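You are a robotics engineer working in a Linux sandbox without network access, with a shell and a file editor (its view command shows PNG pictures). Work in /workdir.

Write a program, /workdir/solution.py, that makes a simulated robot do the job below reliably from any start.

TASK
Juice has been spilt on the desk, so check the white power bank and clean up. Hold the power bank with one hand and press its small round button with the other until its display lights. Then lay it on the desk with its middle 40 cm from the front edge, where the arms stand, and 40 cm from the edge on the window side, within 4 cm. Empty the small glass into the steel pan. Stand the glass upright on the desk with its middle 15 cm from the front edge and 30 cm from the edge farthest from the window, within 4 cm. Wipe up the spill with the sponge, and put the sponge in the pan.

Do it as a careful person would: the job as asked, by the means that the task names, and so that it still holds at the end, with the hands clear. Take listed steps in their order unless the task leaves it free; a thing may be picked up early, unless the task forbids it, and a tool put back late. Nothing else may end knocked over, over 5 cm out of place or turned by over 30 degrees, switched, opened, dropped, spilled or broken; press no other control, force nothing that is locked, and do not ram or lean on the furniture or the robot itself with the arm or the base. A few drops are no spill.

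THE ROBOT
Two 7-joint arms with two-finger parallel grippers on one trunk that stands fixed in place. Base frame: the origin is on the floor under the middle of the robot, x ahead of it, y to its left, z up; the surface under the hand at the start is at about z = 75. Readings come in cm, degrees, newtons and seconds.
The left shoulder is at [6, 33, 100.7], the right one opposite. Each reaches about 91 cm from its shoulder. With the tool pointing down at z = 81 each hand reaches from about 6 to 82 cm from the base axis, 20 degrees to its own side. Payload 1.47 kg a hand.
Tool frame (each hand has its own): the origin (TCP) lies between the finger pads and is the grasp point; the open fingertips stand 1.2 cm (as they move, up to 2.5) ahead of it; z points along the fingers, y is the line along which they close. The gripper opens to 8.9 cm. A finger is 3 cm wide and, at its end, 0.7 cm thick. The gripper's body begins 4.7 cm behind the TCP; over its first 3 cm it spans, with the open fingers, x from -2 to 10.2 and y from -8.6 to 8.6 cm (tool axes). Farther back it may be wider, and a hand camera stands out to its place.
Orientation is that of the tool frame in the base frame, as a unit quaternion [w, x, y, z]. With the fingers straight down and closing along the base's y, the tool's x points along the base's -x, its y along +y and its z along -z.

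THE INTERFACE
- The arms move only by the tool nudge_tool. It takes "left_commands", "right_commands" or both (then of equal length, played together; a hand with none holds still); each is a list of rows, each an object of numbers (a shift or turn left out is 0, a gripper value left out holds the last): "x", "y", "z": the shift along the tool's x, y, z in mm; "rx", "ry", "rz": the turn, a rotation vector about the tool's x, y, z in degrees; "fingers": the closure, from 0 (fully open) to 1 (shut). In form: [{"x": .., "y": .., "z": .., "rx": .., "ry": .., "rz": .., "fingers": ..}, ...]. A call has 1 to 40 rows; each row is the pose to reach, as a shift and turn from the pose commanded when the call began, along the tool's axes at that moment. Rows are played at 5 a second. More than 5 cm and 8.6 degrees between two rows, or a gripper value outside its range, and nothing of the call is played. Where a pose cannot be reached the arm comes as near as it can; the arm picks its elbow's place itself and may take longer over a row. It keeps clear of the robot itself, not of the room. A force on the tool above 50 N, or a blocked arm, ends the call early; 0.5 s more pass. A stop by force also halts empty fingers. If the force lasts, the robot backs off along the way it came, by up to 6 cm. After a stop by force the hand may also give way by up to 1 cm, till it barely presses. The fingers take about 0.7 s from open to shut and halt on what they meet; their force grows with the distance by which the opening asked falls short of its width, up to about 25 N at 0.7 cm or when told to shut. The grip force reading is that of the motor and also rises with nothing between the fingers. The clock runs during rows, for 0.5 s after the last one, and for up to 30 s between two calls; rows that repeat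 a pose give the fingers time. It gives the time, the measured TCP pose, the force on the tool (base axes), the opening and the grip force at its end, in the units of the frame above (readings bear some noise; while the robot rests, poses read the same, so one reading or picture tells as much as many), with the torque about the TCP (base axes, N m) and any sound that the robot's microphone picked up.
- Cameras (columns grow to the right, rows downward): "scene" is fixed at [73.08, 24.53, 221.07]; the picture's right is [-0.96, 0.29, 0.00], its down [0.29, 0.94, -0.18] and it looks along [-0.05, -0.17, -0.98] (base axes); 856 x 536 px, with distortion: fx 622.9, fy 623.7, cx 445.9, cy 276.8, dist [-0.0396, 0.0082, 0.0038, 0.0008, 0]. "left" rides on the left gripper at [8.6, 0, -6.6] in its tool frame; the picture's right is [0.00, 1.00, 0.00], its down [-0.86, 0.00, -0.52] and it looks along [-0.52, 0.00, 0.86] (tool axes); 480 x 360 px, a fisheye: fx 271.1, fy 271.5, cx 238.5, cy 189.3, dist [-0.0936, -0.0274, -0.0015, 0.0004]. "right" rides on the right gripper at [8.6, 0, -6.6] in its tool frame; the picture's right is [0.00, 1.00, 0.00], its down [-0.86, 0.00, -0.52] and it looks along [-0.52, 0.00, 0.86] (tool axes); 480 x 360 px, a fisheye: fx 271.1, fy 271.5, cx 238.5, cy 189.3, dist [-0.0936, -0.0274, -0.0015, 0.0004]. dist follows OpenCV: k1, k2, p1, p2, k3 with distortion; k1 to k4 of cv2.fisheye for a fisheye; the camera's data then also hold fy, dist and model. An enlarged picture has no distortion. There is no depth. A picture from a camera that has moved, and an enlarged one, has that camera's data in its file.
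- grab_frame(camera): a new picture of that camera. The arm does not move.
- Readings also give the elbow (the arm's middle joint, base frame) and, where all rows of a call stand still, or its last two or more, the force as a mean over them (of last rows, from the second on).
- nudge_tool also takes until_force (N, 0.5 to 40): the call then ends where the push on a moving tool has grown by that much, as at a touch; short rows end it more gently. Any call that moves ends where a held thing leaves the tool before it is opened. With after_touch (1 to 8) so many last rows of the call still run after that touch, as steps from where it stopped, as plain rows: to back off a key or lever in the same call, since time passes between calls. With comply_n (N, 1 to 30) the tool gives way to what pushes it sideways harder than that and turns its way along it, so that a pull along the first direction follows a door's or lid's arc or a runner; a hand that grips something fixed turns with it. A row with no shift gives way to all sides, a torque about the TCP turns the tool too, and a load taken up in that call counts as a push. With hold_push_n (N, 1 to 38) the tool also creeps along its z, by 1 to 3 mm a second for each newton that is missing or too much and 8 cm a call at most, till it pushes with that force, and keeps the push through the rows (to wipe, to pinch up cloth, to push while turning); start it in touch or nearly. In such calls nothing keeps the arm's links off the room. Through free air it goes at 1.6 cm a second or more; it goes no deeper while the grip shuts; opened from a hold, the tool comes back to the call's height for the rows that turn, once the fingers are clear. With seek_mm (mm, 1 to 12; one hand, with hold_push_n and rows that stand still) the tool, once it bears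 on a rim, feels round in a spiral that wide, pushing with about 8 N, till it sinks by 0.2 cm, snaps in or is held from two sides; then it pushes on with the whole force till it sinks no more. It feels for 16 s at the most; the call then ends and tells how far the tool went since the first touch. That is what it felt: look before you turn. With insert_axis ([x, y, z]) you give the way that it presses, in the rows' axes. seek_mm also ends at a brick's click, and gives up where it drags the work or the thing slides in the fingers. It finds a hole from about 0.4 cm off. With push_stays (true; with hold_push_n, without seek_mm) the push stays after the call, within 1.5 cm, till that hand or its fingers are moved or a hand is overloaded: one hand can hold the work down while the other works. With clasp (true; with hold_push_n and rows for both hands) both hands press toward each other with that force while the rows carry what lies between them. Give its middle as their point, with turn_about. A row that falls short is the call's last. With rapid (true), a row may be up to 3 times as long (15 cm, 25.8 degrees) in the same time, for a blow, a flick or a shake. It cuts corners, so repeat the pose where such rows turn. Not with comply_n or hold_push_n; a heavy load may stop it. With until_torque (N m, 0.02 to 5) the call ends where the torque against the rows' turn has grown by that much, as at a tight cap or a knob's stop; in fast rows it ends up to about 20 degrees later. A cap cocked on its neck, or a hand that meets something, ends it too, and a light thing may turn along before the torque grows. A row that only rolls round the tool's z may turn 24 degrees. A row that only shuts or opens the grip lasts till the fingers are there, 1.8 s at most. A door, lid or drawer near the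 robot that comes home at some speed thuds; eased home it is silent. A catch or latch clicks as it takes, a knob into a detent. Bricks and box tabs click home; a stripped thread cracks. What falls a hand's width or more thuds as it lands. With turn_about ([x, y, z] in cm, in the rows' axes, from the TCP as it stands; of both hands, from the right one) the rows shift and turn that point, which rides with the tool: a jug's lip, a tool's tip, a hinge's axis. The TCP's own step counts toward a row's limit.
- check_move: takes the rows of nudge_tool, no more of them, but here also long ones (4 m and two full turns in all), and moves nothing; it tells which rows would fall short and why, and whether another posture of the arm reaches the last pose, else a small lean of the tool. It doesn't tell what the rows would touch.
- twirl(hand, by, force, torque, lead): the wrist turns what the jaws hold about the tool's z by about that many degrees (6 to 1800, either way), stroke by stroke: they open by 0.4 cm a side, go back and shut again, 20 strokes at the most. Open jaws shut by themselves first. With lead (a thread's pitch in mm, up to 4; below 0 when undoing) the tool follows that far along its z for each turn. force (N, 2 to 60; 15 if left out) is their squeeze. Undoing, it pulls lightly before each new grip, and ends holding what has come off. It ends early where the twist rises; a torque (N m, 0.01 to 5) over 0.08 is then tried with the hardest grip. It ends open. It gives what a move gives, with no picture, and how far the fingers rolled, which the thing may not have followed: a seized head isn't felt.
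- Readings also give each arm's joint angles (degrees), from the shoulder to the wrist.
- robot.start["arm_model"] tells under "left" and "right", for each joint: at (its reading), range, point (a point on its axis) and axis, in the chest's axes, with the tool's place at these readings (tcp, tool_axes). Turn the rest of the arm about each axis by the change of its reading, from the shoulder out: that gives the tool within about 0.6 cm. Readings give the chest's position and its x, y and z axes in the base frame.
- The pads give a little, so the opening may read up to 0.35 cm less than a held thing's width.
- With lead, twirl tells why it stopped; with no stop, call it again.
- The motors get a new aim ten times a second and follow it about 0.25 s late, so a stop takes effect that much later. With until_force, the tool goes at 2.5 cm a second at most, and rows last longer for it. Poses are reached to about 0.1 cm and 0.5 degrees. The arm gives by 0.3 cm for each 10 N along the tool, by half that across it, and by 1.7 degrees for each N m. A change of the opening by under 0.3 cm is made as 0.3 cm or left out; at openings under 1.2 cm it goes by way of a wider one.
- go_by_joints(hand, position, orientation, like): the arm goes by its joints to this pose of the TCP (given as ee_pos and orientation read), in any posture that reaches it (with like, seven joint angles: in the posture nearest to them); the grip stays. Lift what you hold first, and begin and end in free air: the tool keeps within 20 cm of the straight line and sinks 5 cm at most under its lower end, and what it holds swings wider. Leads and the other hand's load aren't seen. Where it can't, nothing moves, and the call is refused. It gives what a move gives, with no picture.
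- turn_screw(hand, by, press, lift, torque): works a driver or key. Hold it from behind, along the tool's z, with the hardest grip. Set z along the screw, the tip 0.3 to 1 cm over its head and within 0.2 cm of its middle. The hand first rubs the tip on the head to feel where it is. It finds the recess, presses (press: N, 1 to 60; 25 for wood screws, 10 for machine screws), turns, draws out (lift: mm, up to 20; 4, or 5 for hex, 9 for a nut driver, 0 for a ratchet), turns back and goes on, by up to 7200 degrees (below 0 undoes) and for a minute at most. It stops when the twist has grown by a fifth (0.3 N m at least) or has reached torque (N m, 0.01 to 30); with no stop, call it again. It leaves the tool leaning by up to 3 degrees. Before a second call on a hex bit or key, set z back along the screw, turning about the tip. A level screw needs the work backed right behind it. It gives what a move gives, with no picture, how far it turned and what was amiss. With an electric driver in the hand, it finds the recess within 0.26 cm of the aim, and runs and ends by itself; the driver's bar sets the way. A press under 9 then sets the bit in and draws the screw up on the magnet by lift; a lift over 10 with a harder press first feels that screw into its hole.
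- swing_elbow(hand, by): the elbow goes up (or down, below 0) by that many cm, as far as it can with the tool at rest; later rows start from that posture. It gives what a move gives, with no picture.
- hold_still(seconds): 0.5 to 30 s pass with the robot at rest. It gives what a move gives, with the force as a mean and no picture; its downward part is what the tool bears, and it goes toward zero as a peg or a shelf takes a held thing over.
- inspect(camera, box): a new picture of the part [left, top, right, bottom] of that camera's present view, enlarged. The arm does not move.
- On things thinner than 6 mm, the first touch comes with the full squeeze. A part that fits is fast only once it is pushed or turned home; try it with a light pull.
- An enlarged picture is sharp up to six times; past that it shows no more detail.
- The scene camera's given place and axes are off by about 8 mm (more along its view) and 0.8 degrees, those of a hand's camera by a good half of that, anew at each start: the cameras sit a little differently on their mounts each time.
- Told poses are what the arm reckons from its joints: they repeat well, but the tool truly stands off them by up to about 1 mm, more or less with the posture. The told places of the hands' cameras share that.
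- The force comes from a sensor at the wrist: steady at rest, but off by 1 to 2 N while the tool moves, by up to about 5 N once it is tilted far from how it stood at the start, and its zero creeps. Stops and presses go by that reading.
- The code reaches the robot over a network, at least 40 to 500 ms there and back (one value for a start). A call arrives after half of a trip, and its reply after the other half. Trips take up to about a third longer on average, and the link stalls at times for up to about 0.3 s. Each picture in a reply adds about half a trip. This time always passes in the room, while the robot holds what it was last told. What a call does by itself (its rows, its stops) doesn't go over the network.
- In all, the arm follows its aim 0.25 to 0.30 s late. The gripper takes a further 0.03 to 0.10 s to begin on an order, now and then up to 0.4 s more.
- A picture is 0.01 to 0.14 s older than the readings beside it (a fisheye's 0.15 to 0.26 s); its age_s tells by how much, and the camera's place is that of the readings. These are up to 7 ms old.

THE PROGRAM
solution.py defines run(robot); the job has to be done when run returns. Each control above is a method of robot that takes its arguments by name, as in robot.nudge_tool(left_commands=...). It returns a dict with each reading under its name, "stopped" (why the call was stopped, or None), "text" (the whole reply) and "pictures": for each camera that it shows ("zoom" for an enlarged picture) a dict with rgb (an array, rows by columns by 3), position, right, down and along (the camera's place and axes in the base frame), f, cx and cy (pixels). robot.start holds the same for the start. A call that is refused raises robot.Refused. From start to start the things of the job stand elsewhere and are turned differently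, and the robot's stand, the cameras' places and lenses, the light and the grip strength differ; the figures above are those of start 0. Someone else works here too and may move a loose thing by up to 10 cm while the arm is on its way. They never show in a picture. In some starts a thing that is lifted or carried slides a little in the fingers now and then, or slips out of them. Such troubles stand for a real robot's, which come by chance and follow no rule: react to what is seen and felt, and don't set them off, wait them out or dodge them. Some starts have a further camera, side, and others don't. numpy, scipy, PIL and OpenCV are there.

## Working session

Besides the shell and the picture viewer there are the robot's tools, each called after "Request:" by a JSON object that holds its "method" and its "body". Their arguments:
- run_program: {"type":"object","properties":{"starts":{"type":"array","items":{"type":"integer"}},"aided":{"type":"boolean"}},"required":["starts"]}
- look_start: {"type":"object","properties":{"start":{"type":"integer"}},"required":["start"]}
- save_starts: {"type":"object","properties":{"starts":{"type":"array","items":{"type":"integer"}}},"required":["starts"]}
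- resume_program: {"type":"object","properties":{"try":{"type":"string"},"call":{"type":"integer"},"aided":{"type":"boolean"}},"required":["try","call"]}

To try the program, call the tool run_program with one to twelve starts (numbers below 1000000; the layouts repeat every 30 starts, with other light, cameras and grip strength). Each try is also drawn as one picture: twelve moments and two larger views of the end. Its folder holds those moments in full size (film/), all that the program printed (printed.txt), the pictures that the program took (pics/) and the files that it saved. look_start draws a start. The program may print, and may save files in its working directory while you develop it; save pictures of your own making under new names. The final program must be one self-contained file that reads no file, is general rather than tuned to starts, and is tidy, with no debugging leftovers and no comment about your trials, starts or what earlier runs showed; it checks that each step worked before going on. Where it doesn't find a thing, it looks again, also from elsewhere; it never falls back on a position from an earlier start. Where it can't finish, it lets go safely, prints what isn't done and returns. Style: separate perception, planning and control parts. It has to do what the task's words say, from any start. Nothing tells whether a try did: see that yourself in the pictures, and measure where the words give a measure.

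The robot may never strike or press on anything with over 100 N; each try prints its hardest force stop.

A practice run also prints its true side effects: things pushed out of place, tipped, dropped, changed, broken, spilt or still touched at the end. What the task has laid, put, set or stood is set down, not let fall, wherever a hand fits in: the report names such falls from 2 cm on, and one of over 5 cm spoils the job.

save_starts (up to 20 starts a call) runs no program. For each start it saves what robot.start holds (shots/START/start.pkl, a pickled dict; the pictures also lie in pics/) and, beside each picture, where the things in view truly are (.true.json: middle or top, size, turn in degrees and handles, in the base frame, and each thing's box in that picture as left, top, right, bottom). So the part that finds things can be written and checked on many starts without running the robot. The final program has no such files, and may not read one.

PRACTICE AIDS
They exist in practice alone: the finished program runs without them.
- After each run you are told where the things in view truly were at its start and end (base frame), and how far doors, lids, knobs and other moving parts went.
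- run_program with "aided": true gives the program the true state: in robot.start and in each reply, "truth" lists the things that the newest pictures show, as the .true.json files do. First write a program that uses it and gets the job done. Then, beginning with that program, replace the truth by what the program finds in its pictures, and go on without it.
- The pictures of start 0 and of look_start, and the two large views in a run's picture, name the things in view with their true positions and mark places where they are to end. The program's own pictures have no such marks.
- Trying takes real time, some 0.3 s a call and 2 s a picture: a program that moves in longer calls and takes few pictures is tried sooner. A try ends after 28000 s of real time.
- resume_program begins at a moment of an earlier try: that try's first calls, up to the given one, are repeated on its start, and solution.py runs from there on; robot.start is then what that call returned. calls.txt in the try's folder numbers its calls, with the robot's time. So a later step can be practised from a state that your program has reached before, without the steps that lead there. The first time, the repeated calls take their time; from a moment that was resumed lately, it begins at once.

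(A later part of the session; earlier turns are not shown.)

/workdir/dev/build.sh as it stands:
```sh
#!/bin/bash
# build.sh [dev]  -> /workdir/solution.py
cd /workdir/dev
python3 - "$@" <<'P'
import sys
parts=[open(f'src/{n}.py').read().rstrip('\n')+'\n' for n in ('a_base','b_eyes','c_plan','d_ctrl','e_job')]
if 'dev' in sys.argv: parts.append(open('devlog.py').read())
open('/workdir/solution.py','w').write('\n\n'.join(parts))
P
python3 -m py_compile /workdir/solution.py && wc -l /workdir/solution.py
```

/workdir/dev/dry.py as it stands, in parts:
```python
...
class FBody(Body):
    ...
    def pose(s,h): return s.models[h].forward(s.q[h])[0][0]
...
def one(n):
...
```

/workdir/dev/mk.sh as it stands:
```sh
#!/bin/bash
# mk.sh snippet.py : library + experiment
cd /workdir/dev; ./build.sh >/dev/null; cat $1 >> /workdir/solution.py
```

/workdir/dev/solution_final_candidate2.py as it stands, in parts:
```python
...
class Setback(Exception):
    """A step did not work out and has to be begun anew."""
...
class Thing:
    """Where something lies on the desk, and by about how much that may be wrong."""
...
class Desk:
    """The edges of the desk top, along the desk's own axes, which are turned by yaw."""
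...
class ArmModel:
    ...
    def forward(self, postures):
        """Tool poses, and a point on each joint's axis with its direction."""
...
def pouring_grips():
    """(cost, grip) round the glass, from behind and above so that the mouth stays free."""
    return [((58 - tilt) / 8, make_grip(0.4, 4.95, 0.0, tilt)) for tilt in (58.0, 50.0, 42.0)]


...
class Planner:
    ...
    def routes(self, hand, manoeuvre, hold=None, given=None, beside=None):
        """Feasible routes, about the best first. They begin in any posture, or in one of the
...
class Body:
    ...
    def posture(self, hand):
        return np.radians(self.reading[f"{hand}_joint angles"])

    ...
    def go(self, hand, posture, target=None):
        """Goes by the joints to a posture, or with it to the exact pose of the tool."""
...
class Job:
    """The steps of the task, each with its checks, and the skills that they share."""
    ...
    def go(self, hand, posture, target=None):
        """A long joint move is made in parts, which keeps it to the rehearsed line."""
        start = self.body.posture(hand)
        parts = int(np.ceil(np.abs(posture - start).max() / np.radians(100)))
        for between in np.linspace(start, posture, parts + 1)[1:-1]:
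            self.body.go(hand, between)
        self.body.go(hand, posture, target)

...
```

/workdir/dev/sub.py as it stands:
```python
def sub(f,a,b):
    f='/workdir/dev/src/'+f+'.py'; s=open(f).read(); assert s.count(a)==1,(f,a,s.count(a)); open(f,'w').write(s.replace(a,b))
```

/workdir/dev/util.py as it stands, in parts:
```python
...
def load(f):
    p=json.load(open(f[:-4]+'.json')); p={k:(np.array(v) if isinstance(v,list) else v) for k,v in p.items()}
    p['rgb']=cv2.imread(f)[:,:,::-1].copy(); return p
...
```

View /tmp/a.png

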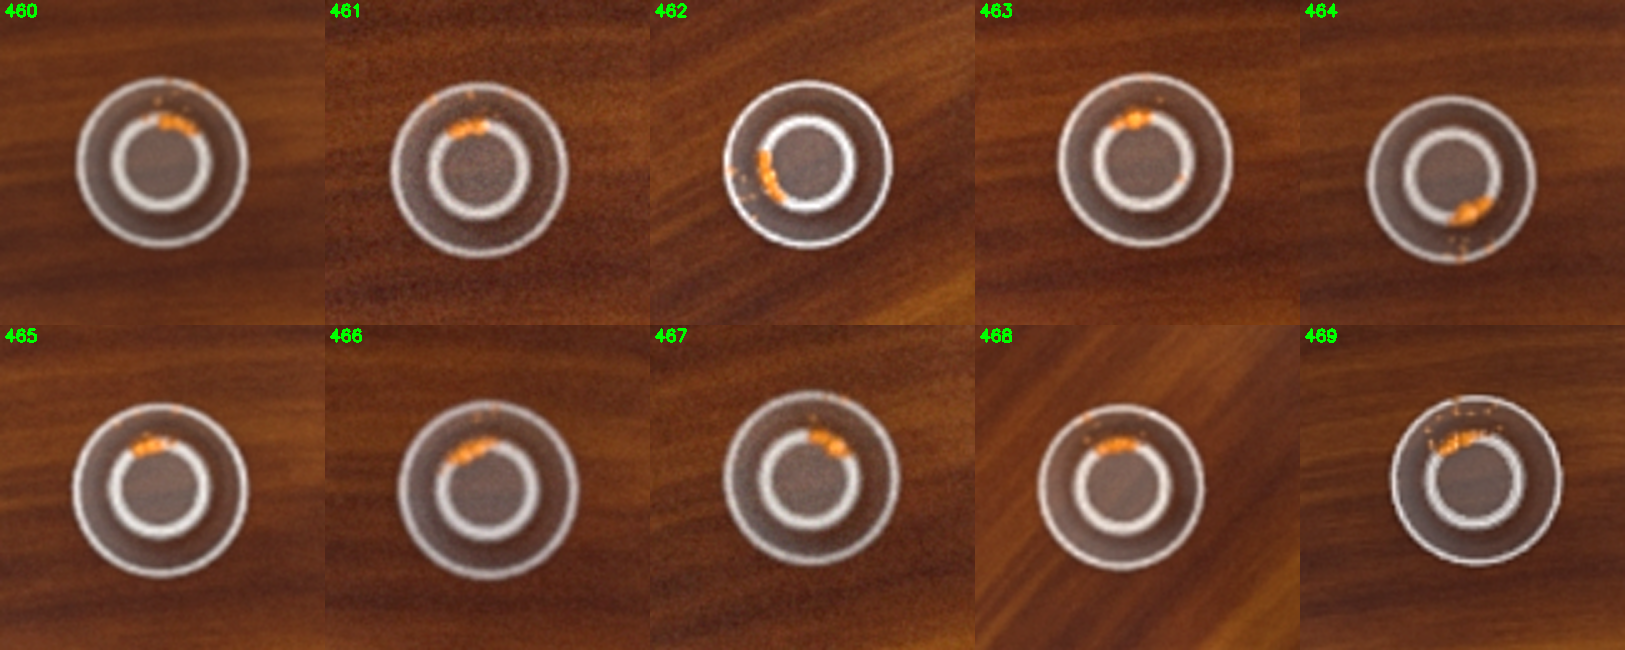

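Request:
{"method": "run_program", "body": {"starts": [460]}}

```text
start 460: the program ran to its end; ended at 321 s after 153 calls; force stops 0; side effects: none; picture: runs/034_start460/film.png
truly, at the start (base frame, cm): power bank middle [48.0, -39.2, 76.2], turned -127.0 degrees; repair desk top [77.2, 0.0, 75.0], turned -90.0 degrees; small glass middle [52.5, 14.0, 78.6], turned 1.0 degrees; milk pan middle [77.4, 11.0, 79.9], turned -92.0 degrees; sponge middle [47.0, 5.2, 76.6]; spare pan top [78.0, 18.5, 75.5], turned -92.0 degrees
truly, at the end (base frame, cm): power bank middle [74.2, -20.2, 76.2], turned -135.0 degrees; power bank button middle [79.2, -17.1, 77.5], slid to -0.0 (shut 0.0, open 0.1); repair desk top [77.2, 0.0, 75.0], turned -90.0 degrees; small glass middle [49.6, 29.5, 78.6], turned 16.0 degrees; milk pan middle [77.4, 11.0, 79.9], turned -92.0 degrees; sponge middle [77.8, 18.4, 77.1]; spare pan top [78.0, 18.5, 75.5], turned -92.0 degrees
truly, parts that move: power bank button slides from 0 (shut) to 1 (open) mm: -0 at the start, -0 to 0.5 on the way, -0 at the end; lid latch turns from 0 (shut) to 60 (open) degrees: -0 at the start, -0 to -0 on the way, -0 at the end; cook lever slides from 0 (shut) to 12 (open) mm: -0 at the start, -0 to -0 on the way, -0 at the end; rice cooker lid turns from 0 (shut) to 93 (open) degrees: -0 at the start, -0 to -0 on the way, -0 at the end; pen button slides from 0 (shut) to 5 (open) mm: -0 at the start, -0 to -0 on the way, -0 at the end
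Setback: the right hand was stopped: stopped in row 3 (right hand): the held thing left the tool; the commanded pose is now the measured one.
foam [18757, 14250] 0.76 tilt 18 hand tilt 14
The job is done.
sim time 321.2 calls 153 pics 33
```

```bash
cd /workdir; grep -n "empty_glass" runs/034_start460/trace.txt | head -14; cd dev; python3 - <<'P'
exec(open('/workdir/dev/ptest.py').read())
D=pickle.load(open('/workdir/runs/034_start460/log.pkl','rb'))
e=[e for e in D['log'] if e['where'].startswith('empty_glass>fetch>take')][0]
things={n:(xy.round(2).tolist(),round(yaw,1)) for n,(xy,yaw) in e['things'].items()}
desk={k:round(float(v),2) for k,v in e['desk'].items() if k!='axes'}
open('e9.py','w').write(f'''

def run(robot):
    job=Job(robot); b=job.body; h='left'; m=b.models[h]
    job.scene.desk=Desk(**{desk}); job.scene.things={{n:Thing(xy,yaw) for n,(xy,yaw) in {things}.items()}}
    home=b.posture(h).copy(); print(np.degrees(home).round())
    grasp=job.planner.grasp('glass',job.scene.things['glass'],pouring_grips())
    for route in islice(job.planner.routes(h,grasp),10):
        way=job.planner.way(h,route.start); q=way[0]
        parts=int(np.ceil(np.abs(q-home).max()/np.radians(100))); q=home+(q-home)/parts
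        p=m.forward(np.linspace(home,q,30))[0][:,:3,3]; d=(p[-1]-p[0])/np.linalg.norm(p[-1]-p[0])
        dev=np.linalg.norm(np.cross(p-p[0],d),axis=1).max(); sink=min(p[0,2],p[-1,2])-p[:,2].min()
        try: b.go(h,q); ok='ok'; b.go(h,home)
        except Setback as s: ok=str(s)
        print(round(route.cost,2),len(way),parts,np.degrees(q).round().tolist(),p[-1].round(),'dev',round(dev,1),'sink',round(sink,1),ok)
''')
P
./mk.sh e9.py
```

```text
63:65 empty_glass>inspect>locate>park>travel go_by r t 126.3 [32.97, -33.04, 108.02] F [0.2, -0.3, 0.4] gap 8.88 0.0 q [0, -41, 0, 133, 0, 88, 0] 
64:66 empty_glass>inspect>locate>look_at>travel go_by l t 128.8 [71.86, 19.38, 95.52] F [-0.4, -0.4, -0.4] gap 8.88 0.1 q [11, 25, 1, 94, -1, 38, 1] 
65:67 empty_glass>inspect>locate>look_at PIC left 14
66:68 empty_glass>fetch>locate>look_at>travel go_by l t 131.8 [47.52, 16.08, 95.53] F [0.3, -0.1, 0.1] gap 8.88 0.2 q [22, -17, 0, 145, 0, 29, 0] 
67:69 empty_glass>fetch>locate>look_at PIC left 15
68:70 empty_glass>fetch>take>travel go_by l t 135.6 [52.27, 14.32, 88.96] F [-0.3, -0.3, 0.6] gap 8.88 0.2 q [-7, 25, 1, 133, -82, -52, 26] 
69:71 empty_glass>fetch>take PIC left 16
70:72 empty_glass>fetch>take nudge l t 137.4 [52.26, 14.34, 88.91] F [-0.2, -0.3, 0.5] gap 8.88 0.1 q [-7, 25, 1, 133, -82, -52, 27] 
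71:73 empty_glass>fetch>take nudge l t 139.9 [52.33, 14.33, 85.0] F [0.0, -0.4, 0.3] gap 8.88 0.0 q [-7, 31, 1, 134, -76, -53, 17] 
72:74 empty_glass>fetch>take PIC left 17
73:75 empty_glass>fetch>take nudge l t 141.6 [52.31, 14.35, 84.93] F [-0.1, -0.4, 0.3] gap 8.88 0.1 q [-7, 31, 1, 134, -76, -52, 17] 
74:76 empty_glass>fetch>take nudge l t 144.6 [52.23, 14.4, 79.95] F [0.0, -0.3, 0.2] gap 8.88 0.0 q [-7, 40, 1, 133, -70, -55, 7] 
75:77 empty_glass>fetch>take nudge l t 147.4 [52.25, 14.36, 79.97] F [0.2, -0.9, 0.1] gap 5.61 23.7 q [-7, 40, 1, 133, -70, -55, 7] 
76:78 empty_glass>fetch>take nudge l t 149.2 [52.25, 14.4, 83.91] F [-0.2, -0.4, -1.1] gap 5.61 23.7 q [-8, 33, 2, 134, -74, -53, 14] 
```

Request:
{"method": "resume_program", "body": {"try": "033_start460", "call": 51}}

```text
start 460: the program ran to its end; ended at 144 s after 19 calls; force stops 0; side effects: sponge was laid on the spill, not wiped over it; picture: runs/035_start460/film.png
truly, at the start (base frame, cm): power bank middle [48.0, -39.2, 76.2], turned -127.0 degrees; repair desk top [77.2, 0.0, 75.0], turned -90.0 degrees; small glass middle [52.5, 14.0, 78.6], turned 1.0 degrees; milk pan middle [77.4, 11.0, 79.9], turned -92.0 degrees; sponge middle [47.0, 5.2, 76.6]; spare pan top [78.0, 18.5, 75.5], turned -92.0 degrees
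truly, at the end (base frame, cm): power bank middle [74.2, -20.3, 76.2], turned -135.0 degrees; power bank button middle [79.2, -17.3, 77.5], slid to -0.0 (shut 0.0, open 0.1); repair desk top [77.2, 0.0, 75.0], turned -90.0 degrees; small glass middle [52.5, 14.0, 78.6], turned 1.0 degrees; milk pan middle [77.4, 11.0, 79.9], turned -92.0 degrees; sponge middle [47.0, 5.2, 76.6]; spare pan top [78.0, 18.5, 75.5], turned -92.0 degrees; click pen middle [77.2, 43.0, 75.8], turned -104.0 degrees
truly, parts that move: lid latch turns from 0 (shut) to 60 (open) degrees: -0 at the start, -0 to -0 on the way, -0 at the end; cook lever slides from 0 (shut) to 12 (open) mm: -0 at the start, -0 to -0 on the way, -0 at the end; rice cooker lid turns from 0 (shut) to 93 (open) degrees: -0 at the start, -0 to -0 on the way, -0 at the end; power bank button slides from 0 (shut) to 1 (open) mm: -0 at the start, -0 to -0 on the way, -0 at the end
[ 21. -17.   1. 145.   0.  29.   0.]
0.59 1 1 [-7.0, 25.0, 0.0, 133.0, -82.0, -52.0, 26.0] [52. 14. 89.] dev 9.7 sink 0.0 go_by_joints was refused: it found no way there; nothing moved
0.59 2 2 [11.0, -7.0, -0.0, 132.0, 31.0, 52.0, -59.0] [48. 17. 95.] dev 0.5 sink 0.4 ok
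0.59 2 2 [10.0, -2.0, 0.0, 125.0, 27.0, 58.0, -61.0] [49. 17. 95.] dev 0.8 sink 0.4 ok
0.6 1 2 [11.0, 7.0, 0.0, 121.0, 24.0, 59.0, -69.0] [49. 17. 89.] dev 0.9 sink 0.0 ok
0.62 1 2 [12.0, 12.0, 0.0, 114.0, 20.0, 65.0, -70.0] [51. 16. 90.] dev 0.8 sink 0.0 ok
0.63 1 2 [13.0, -4.0, 0.0, 139.0, 41.0, 42.0, -67.0] [47. 16. 89.] dev 0.8 sink 0.0 ok
0.7 1 2 [30.0, 17.0, 0.0, 105.0, -16.0, 71.0, 73.0] [51. 13. 91.] dev 0.8 sink 0.0 ok
0.7 1 2 [14.0, 17.0, 0.0, 105.0, 16.0, 71.0, -72.0] [52. 15. 91.] dev 0.8 sink 0.0 ok
0.84 1 2 [16.0, -7.0, 0.0, 143.0, 50.0, 35.0, -68.0] [47. 15. 90.] dev 0.7 sink 0.0 ok
0.96 1 2 [-9.0, 12.0, 19.0, 129.0, -62.0, -7.0, 25.0] [61. 13. 93.] dev 3.0 sink 0.0 ok
```

```bash
cd /workdir/dev; cat > e10.py <<'P'


def run(robot):
    job=Job(robot); b=job.body; h='left'; m=b.models[h]
    home=b.posture(h).copy(); goal=np.radians([-7.0, 25.0, 0.0, 133.0, -82.0, -52.0, 26.0])
    for parts in (1,2,3,4):
        out=[]
        for q in np.linspace(home,goal,parts+1)[1:]:
            t=b.reading['time_s']
            try: b.go(h,q); out.append((round(b.reading['time_s']-t,1),np.degrees(b.posture(h)-q).round().tolist()))
            except Setback as s: out.append(str(s)); break
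        print(parts,out)
        try: b.go(h,home)
        except Setback as s:
            print('back',s); job.go(h,(home+goal)/2); b.go(h,home)
P
./mk.sh e10.py
```

```text
(no output)
```

Request:
{"method": "resume_program", "body": {"try": "033_start460", "call": 51}}

```text
start 460: the program ran to its end; ended at 128 s after 14 calls; force stops 0; side effects: sponge was laid on the spill, not wiped over it; picture: runs/036_start460/film.png
truly, at the start (base frame, cm): power bank middle [48.0, -39.2, 76.2], turned -127.0 degrees; repair desk top [77.2, 0.0, 75.0], turned -90.0 degrees; small glass middle [52.5, 14.0, 78.6], turned 1.0 degrees; milk pan middle [77.4, 11.0, 79.9], turned -92.0 degrees; sponge middle [47.0, 5.2, 76.6]; spare pan top [78.0, 18.5, 75.5], turned -92.0 degrees
truly, at the end (base frame, cm): power bank middle [74.2, -20.3, 76.2], turned -135.0 degrees; power bank button middle [79.2, -17.3, 77.5], slid to -0.0 (shut 0.0, open 0.1); repair desk top [77.2, 0.0, 75.0], turned -90.0 degrees; small glass middle [52.5, 14.0, 78.6], turned 1.0 degrees; milk pan middle [77.4, 11.0, 79.9], turned -92.0 degrees; sponge middle [47.0, 5.2, 76.6]; spare pan top [78.0, 18.5, 75.5], turned -92.0 degrees; click pen middle [77.2, 43.0, 75.8], turned -104.0 degrees
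truly, parts that move: power bank button slides from 0 (shut) to 1 (open) mm: -0 at the start, -0 to -0 on the way, -0 at the end
1 [(2.8, [-1.0, -0.0, 1.0, 0.0, 0.0, 1.0, -0.0])]
2 [(1.9, [-4.0, -0.0, 5.0, 1.0, 6.0, 0.0, -6.0]), (1.9, [-1.0, 0.0, 2.0, 0.0, 0.0, 1.0, -1.0])]
3 [(1.6, [-4.0, 0.0, 4.0, -0.0, -0.0, 0.0, 0.0]), (1.6, [-2.0, 0.0, 2.0, 0.0, 0.0, 0.0, -1.0]), (1.7, [-1.0, -0.0, 1.0, 0.0, 0.0, 1.0, -0.0])]
4 [(1.6, [-2.0, -0.0, 3.0, 0.0, 2.0, -0.0, -2.0]), (1.4, [-0.0, -0.0, 2.0, 1.0, 6.0, 0.0, -6.0]), (1.5, [-2.0, -0.0, 2.0, 0.0, 0.0, 1.0, -0.0]), (1.5, [-2.0, 0.0, 2.0, 0.0, 0.0, 1.0, -1.0])]
```

```bash
cd /workdir/dev; python3 - <<'P'
s=open('e9.py').read(); s=s[:s.index("    for route in")]
s+='''    route=next(job.planner.routes(h,grasp)); goal=route.start; print(np.degrees(goal).round(2))
    rng=np.random.default_rng(1)
    for parts,noise in ((1,0),(1,0),(2,0),(3,0),(1,.3),(1,.3),(1,.3),(1,1),(1,1),(1,1)):
        out=[]; g=goal+np.radians(noise)*rng.normal(size=7)
        for q in np.linspace(b.posture(h),g,parts+1)[1:]:
            t=b.reading['time_s']
            try: b.go(h,q); out.append((round(b.reading['time_s']-t,1),np.degrees(b.posture(h)-q).round().tolist()))
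            except Setback as s: out.append(str(s)); break
        print(parts,noise,out)
        if not isinstance(out[0],str):
            try: b.go(h,home)
            except Setback as s:
                print('back',s); job.go(h,(home+goal)/2); b.go(h,home)
'''
open('e10.py','w').write(s)
P
./mk.sh e10.py
```

```text
(no output)
```

Request:
{"method": "resume_program", "body": {"try": "033_start460", "call": 51}}

```text
start 460: the program ran to its end; ended at 155 s after 26 calls; force stops 0; side effects: sponge was laid on the spill, not wiped over it; picture: runs/037_start460/film.png
truly, at the start (base frame, cm): power bank middle [48.0, -39.2, 76.2], turned -127.0 degrees; repair desk top [77.2, 0.0, 75.0], turned -90.0 degrees; small glass middle [52.5, 14.0, 78.6], turned 1.0 degrees; milk pan middle [77.4, 11.0, 79.9], turned -92.0 degrees; sponge middle [47.0, 5.2, 76.6]; spare pan top [78.0, 18.5, 75.5], turned -92.0 degrees
truly, at the end (base frame, cm): power bank middle [74.2, -20.3, 76.2], turned -135.0 degrees; power bank button middle [79.2, -17.3, 77.5], slid to -0.0 (shut 0.0, open 0.1); repair desk top [77.2, 0.0, 75.0], turned -90.0 degrees; small glass middle [52.5, 14.0, 78.6], turned 1.0 degrees; milk pan middle [77.4, 11.0, 79.9], turned -92.0 degrees; sponge middle [47.0, 5.2, 76.6]; spare pan top [78.0, 18.5, 75.5], turned -92.0 degrees; click pen middle [77.2, 43.0, 75.8], turned -104.0 degrees
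truly, parts that move: power bank button slides from 0 (shut) to 1 (open) mm: -0 at the start, -0 to -0 on the way, -0 at the end
[ 21. -17.   1. 145.   0.  29.   0.]
[-6.6300e+00  2.4900e+01  2.0000e-02  1.3302e+02 -8.1750e+01 -5.1850e+01
  2.6010e+01]
1 0 [(2.9, [-0.0, -0.0, 0.0, 0.0, 0.0, 0.0, -0.0])]
back go_by_joints was refused: it found no way there; nothing moved
1 0 [(2.7, [-1.0, -0.0, 1.0, 0.0, 0.0, 0.0, -0.0])]
2 0 [(1.9, [-0.0, -0.0, 2.0, 1.0, 6.0, 0.0, -5.0]), (1.8, [-0.0, 0.0, 0.0, -0.0, -0.0, 0.0, -0.0])]
3 0 [(1.6, [-3.0, -0.0, 4.0, -0.0, -0.0, 0.0, 0.0]), (1.6, [-0.0, -0.0, 0.0, 0.0, -0.0, 0.0, 0.0]), (1.7, [-2.0, -0.0, 1.0, 0.0, -0.0, 0.0, -0.0])]
1 0.3 ['go_by_joints was refused: it found no way there; nothing moved']
1 0.3 [(3.1, [-1.0, -0.0, 1.0, 0.0, -0.0, 1.0, -0.0])]
1 0.3 [(2.7, [-1.0, -0.0, 1.0, 1.0, 0.0, 0.0, -1.0])]
1 1 [(2.6, [-2.0, -0.0, 2.0, 0.0, -0.0, 1.0, -0.0])]
1 1 [(2.6, [-1.0, -0.0, 1.0, 0.0, 0.0, 1.0, -0.0])]
1 1 [(2.7, [-1.0, -0.0, 1.0, 0.0, 0.0, 0.0, -0.0])]
back go_by_joints was refused: it found no way there; nothing moved
```

```bash
cd /workdir/dev; python3 - <<'P'
from sub import sub
sub('a_base','''    """A step did not work out and has to be begun anew."""
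''','''    """A step did not work out and has to be begun anew."""


class Refusal(Setback):
    """The robot did not take a call on, and has not moved."""
''')
sub('d_ctrl','''raise Setback(f"{control} was refused: {refusal}") from refusal''','''raise Refusal(f"{control} was refused: {refusal}") from refusal''')
sub('e_job','''    def go(self, hand, posture, target=None):
        """A long joint move is made in parts, which keeps it to the rehearsed line."""
        start = self.body.posture(hand)
        parts = int(np.ceil(np.abs(posture - start).max() / np.radians(100)))
        for between in np.linspace(start, posture, parts + 1)[1:-1]:
            self.body.go(hand, between)
        self.body.go(hand, posture, target)
''','''    def go(self, hand, posture, target=None, longest=100.0):
        """A long joint move is made in parts, which keeps it to the rehearsed line. After a
        refusal, the rest is tried in shorter ones."""
        start = self.body.posture(hand)
        parts = int(np.ceil(np.abs(posture - start).max() / np.radians(longest)))
        try:
            for between in np.linspace(start, posture, parts + 1)[1:-1]:
                self.body.go(hand, between)
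            self.body.go(hand, posture, target)
        except Refusal:
            if longest < 40:
                raise
            self.go(hand, posture, target, longest / 2)
''')
P
./build.sh; cat dry.py
```

```text
1777 /workdir/solution.py
"""kinematic dry run of the whole job with perfect perception"""
import sys,pickle,json,time,glob,warnings; warnings.simplefilter('ignore')
for f in ('a_base','b_eyes','c_plan','d_ctrl','e_job'): exec(open(f'/workdir/dev/src/{f}.py').read())
src=open('/workdir/dev/plantest.py').read(); exec(src[src.index('class Clut'):src.index('def setup')])
np.set_printoptions(precision=1,suppress=True,linewidth=200)
class FBody(Body):
    def __init__(s,d,log):
        s.models={h:ArmModel(d,h) for h in HANDS}; s.q={h:np.radians(d[h+'_joint angles']) for h in HANDS}; s.g={h:FULL_GAP for h in HANDS}; s.log=log; s.press=0
    def posture(s,h): return s.q[h]
    def gap(s,h): return s.g[h]
    def pose(s,h): return s.models[h].forward(s.q[h])[0][0]
    def grip_force(s,h): return 10
    def upward_force(s,h): return s.press
    def can_follow(s,h,keys): return True
    def follow(s,h,keys,step=2.5,turn=6.0):
        for p in densify([s.pose(h)]+list(keys),2.5,6)[1:]: s.q[h]=s.models[h].solve(p[None],s.q[h][None],4)[0][0]
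        s.press=0; s._check_arrival(h,keys[-1])
    def feel(s,h,target,force,step):
        hold=s.scene.held[h]; hit=False
        if hold:
            z=(target@np.linalg.inv(hold.grip))[2,3]
            if z<DESK_Z: target=shifted(target,(DESK_Z-z)*UP); hit=True
        s.follow(h,[target]); s.press=7*hit; return hit
    def set_gap(s,h,gap,rows=1):
        s.g[h]=gap
        if gap==0:
            p=s.pose(h)[:3,3]
            for n,w in (('bank',6.6),('glass',5.5)):
                if p[2]<81 and s.scene.things[n].distance(p)<4: s.g[h]=w
        hold=s.scene.held[h]
        if hold and gap==STOW_GAP:
            L=s.pose(h)@np.linalg.inv(hold.grip); tl=lambda R: np.degrees(np.arccos(-R[2,2]))
            s.log.append('stow %s d%.1f grip%.0f hand%.0f fall %.1f'%(h[0],s.scene.things['pan'].distance(s.models[h].shoulder),tl(hold.grip),tl(s.pose(h)),transform(L,[0,0,1.6])[2]-77.1))
    def go(s,h,posture,target=None): s.q[h]=np.array(posture)
    def raise_elbow(s,h): s.q[h]=s.models[h].elbow_raised(s.q[h]); s.log.append('swing')
    def wait(s,t): pass
    def picture(s,c): return None
class FEyes(Eyes):
    def view(s,h,p): return None
    def sees(s,v,n): return True
    def survey(s,v): s.scene.desk,s.scene.clutter,s.scene.things=s.world; return True
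    def refine_hold(s,v,h): return True
    def display_is_lit(s,v,h): return True
    def glass_is_empty(s,v): return s.job.poured
    def sponge_is_in_pan(s,v): return s.scene.things['sponge'].distance(s.scene.things['pan'].xy)<2
    def is_clean(s,v): return True
def layout(n):
    d=pickle.load(open(f'/workdir/shots/{n%30}/start.pkl','rb'))
    if n<30:
        T=truth(n); top=T['repair desk']['top']; desk=Desk(top[0]-43.2,top[1]-60,top[1]+60)
        c=np.array(T['sponge']['corners']); e=max([c[1]-c[0],c[2]-c[1]],key=np.linalg.norm); pan=np.array(T['spare pan']['top'])
        return d,desk,dict(bank=Thing(T['power bank']['centre'],T['power bank']['yaw']+180),glass=Thing(T['small glass']['centre']),sponge=Thing(T['sponge']['centre'],azimuth(e)),
          pan=Thing(pan,azimuth(np.array(T['milk pan']['centre'])-pan)),spill=Thing([desk.front+14,top[1]-7]))
    r=np.random.default_rng(n); f=r.choice([24,29,34,34,39]); cy=r.choice([-15,-10,-5,-5,0,0,5]); desk=Desk(f,cy-60,cy+60); cl=Clut(desk)
    box=dict(pan=(24,57,-1,21),bank=(6,38,-47,-1),sponge=(5,32,-8,30),glass=(5,40,14,56))
    while True:
        th={'spill':Thing([f+14,cy-7])}
        for k,(a,b,c,e) in box.items(): th[k]=Thing([f+r.uniform(a,b),cy+r.uniform(c,e)],r.uniform(-180,180))
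        sc=Scene(); sc.things=th; P=Planner(None,sc); ok=th['pan'].distance(np.array([6,33]))<89.2
        for k in box:
            S=np.array(SPHERES[k]); c=transform(th[k].frame,S[:,:3]); c[:,2]=75.2
            ok&=(P._from_things(c,(k,))-S[:,3]).min()>2.5 and (cl.distances(c)[0]-S[:,3]).min()>1 and (cl.distances(c)[1]-S[:,3]).min()>1 and desk.inset(c)[0].min()>0
        S=np.array(SPHERES['pan']); c=transform(th['pan'].frame,S[:,:3])
        for k,w in (('glass',5),('bank',9)): ok&=(np.linalg.norm(c[:,:2]-desk.goal(k),axis=1)-S[:,3]).min()>w
        ok&=th['sponge'].distance(desk.goal('glass'))>9
        if ok: return d,desk,th
def one(n):
    d,desk,things=layout(n); log=[]; job=Job.__new__(Job); start={k:(t.xy.round(0),round(t.yaw)) for k,t in things.items()}
    Body0,Eyes0=Body,Eyes; globals().update(Body=lambda r:FBody(d,log),Eyes=FEyes,print=lambda t:log.append(t.upper() if 'is done' not in t else 'ok'))
    try:
        job.__init__(None); job.body.scene=job.scene; job.eyes.job=job; job.eyes.world=(desk,Clut(desk),things)
        l0=job.lay_ready; job.lay_ready=lambda h,g:(log.append('shift-'+job.scene.held[h].name),l0(h,g))
        t0=time.process_time(); job.do()
    finally: globals().update(Body=Body0,Eyes=Eyes0); del globals()['print']
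    bad=any(l.isupper() for l in log)
    print(n,'%.0fs'%(time.process_time()-t0),'; '.join(log),*([desk.front,desk.window+60,start] if bad else []),flush=True)
if __name__=='__main__':
    for n in map(int,sys.argv[1:]): one(n)
```

```bash
cd /workdir/dev; sed -i 's/gap==STOW_GAP:/gap==STOW_GAPS[0]:/; s/    def is_clean(s,v): return True/    def is_clean(s,v): return True\n    def sponge_came_along(s,a,b,h): return False/' dry.py; export OMP_NUM_THREADS=1 OPENBLAS_NUM_THREADS=1; (timeout 560 python3 dry.py $(seq 0 29) > /tmp/d1.txt 2>&1 &) ; timeout 560 python3 dry.py $(seq 500 529) > /tmp/d2.txt 2>&1; sleep 5; cat /tmp/d1.txt /tmp/d2.txt
```

```text
0 7s stow l d61.8 grip0 hand0 fall 0.4; ok
1 10s stow l d71.1 grip0 hand4 fall 0.4; ok
2 7s stow l d64.9 grip0 hand0 fall 0.4; ok
3 9s stow l d87.7 grip52 hand48 fall 1.6; ok
4 7s stow l d85.9 grip42 hand42 fall 1.1; ok
5 6s stow l d83.0 grip30 hand34 fall 0.8; ok
6 7s stow l d80.6 grip30 hand26 fall 0.4; ok
7 7s stow l d77.9 grip18 hand18 fall 0.4; ok
8 6s stow l d59.2 grip0 handnan fall 0.4; ok
9 8s stow l d75.9 grip18 hand18 fall 0.4; ok
10 6s stow l d73.4 grip18 hand14 fall 0.4; ok
11 7s stow r d66.7 grip0 hand0 fall 0.4; ok
12 6s swing; stow r d78.0 grip18 hand22 fall 0.4; ok
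13 7s stow l d58.2 grip0 hand0 fall 0.4; ok
14 12s swing; SETBACK: FOUND NO WAY TO REACH THE PAN.; stow l d76.8 grip18 hand18 fall 0.4; ok 29.0 0.0 {'bank': (array([ 42., -47.]), 12), 'glass': (array([69., 19.]), 0), 'sponge': (array([35., 18.]), 125), 'pan': (array([77.,  3.]), -1), 'spill': (array([43., -7.]), 0)}
15 6s stow l d82.3 grip30 hand30 fall 1.0; ok
16 7s shift-bank; stow l d77.0 grip18 hand18 fall 0.4; ok
17 6s stow l d86.1 grip52 hand48 fall 1.6; ok
18 6s stow l d79.4 grip18 hand22 fall 0.4; ok
19 6s stow l d70.2 grip0 hand4 fall 0.4; ok
20 8s stow l d58.2 grip0 hand0 fall 0.4; ok
21 10s swing; swing; stow l d89.0 grip52 hand48 fall 2.0; ok
22 6s stow l d65.0 grip0 hand0 fall 0.4; ok
23 8s stow l d81.5 grip30 hand30 fall 0.4; ok
24 6s stow l d79.6 grip30 hand26 fall 0.4; ok
25 6s stow l d75.1 grip18 hand14 fall 0.4; ok
26 6s stow l d80.8 grip30 hand30 fall 1.0; ok
27 6s shift-bank; stow l d85.1 grip42 hand38 fall 1.1; ok
28 8s stow l d72.5 grip30 hand20 fall 0.4; ok
29 6s stow l d80.0 grip30 hand26 fall 0.4; ok
500 7s stow l d80.9 grip30 hand26 fall 0.4; ok
501 9s stow l d88.1 grip52 hand48 fall 1.8; ok
502 6s stow l d79.4 grip18 hand22 fall 0.4; ok
503 7s stow l d67.6 grip18 hand14 fall 0.4; ok
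504 7s stow l d81.0 grip30 hand26 fall 0.4; ok
505 6s stow l d76.9 grip18 hand18 fall 0.4; ok
506 6s stow l d70.9 grip0 hand4 fall 0.4; ok
507 8s stow l d82.9 grip30 hand34 fall 0.8; ok
508 7s stow l d69.6 grip0 hand0 fall 0.4; ok
509 6s stow l d72.8 grip18 hand14 fall 0.4; ok
510 6s swing; stow l d67.6 grip0 hand0 fall 0.4; ok
511 10s stow l d70.6 grip0 hand4 fall 0.4; ok
512 8s stow l d75.5 grip18 hand14 fall 0.4; ok
513 6s stow l d85.0 grip42 hand42 fall 1.1; ok
514 6s stow l d76.8 grip30 hand26 fall 0.4; ok
515 8s stow l d71.8 grip0 hand4 fall 0.4; ok
516 10s stow l d61.8 grip0 handnan fall 0.4; ok
517 9s shift-bank; stow l d70.9 grip0 hand4 fall 0.4; ok
518 7s stow r d64.3 grip0 hand0 fall 0.4; ok
519 6s swing; stow l d80.8 grip52 hand42 fall 1.1; ok
520 9s stow r d66.9 grip0 hand0 fall 0.4; ok
521 7s stow l d76.9 grip18 hand18 fall 0.4; ok
522 6s stow l d78.5 grip18 hand22 fall 0.4; ok
523 8s stow r d64.1 grip0 hand0 fall 0.4; ok
524 7s swing; stow l d78.4 grip18 hand22 fall 0.4; ok
525 7s stow l d58.1 grip0 hand0 fall 0.4; ok
526 13s stow r d61.0 grip18 hand14 fall 0.4; ok
527 7s stow l d72.7 grip18 hand14 fall 0.4; ok
528 10s stow l d74.3 grip18 hand14 fall 0.4; ok
529 13s stow l d61.0 grip18 hand14 fall 0.4; ok
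```

```bash
cd /workdir/dev; export OMP_NUM_THREADS=1 OPENBLAS_NUM_THREADS=1; cat > /tmp/d14.py <<'P'
import sys; sys.argv=['x']
s=open('/workdir/dev/dry.py').read().replace("if __name__=='__main__':","if 0:")
exec(s)
import traceback,builtins
c0=Job.carry
def carry(self,hand,man,what,suits=bool):
    try: return c0(self,hand,man,what,suits)
    except Setback:
        builtins.print('FAILED',what,self.scene.held[hand].name,np.degrees(self.body.posture(hand)),self.body.pose(hand)[:3,3]); raise
Job.carry=carry
r0=FBody.raise_elbow
def re(s,h):
    builtins.print('swing',s.scene.held[h].name,np.degrees(s.q[h]),end=' -> '); r0(s,h); builtins.print(np.degrees(s.q[h]))
FBody.raise_elbow=re
one(14)
P
python3 /tmp/d14.py
```

```text
swing glass [-16.4  59.3  40.9  83.1 -59.6  -3.9  15. ] -> [  20.8   45.1   -0.    79.6   95.4   14.6 -104.9]
FAILED reach the pan sponge [  34.1    9.7   -3.2  107.4 -161.9  -49.   128.5] [39.3  4.5 95.2]
14 12s swing; SETBACK: FOUND NO WAY TO REACH THE PAN.; stow l d76.8 grip18 hand18 fall 0.4; ok 29.0 0.0 {'bank': (array([ 42., -47.]), 12), 'glass': (array([69., 19.]), 0), 'sponge': (array([35., 18.]), 125), 'pan': (array([77.,  3.]), -1), 'spill': (array([43., -7.]), 0)}
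```

```bash
cd /workdir/dev; awk 'length>100{print FILENAME": "FNR}' src/*.py; ./build.sh; cp ../solution.py solution_final_candidate3.py; md5sum ../solution.py; tail -5 ../solution.py
```

```text
1777 /workdir/solution.py
e267a9566a18d4e4cce7614e88d1262d  ../solution.py
        print(f"Not done: {'; '.join(undone)}." if undone else "The job is done.")


def run(robot):
    Job(robot).do()
```

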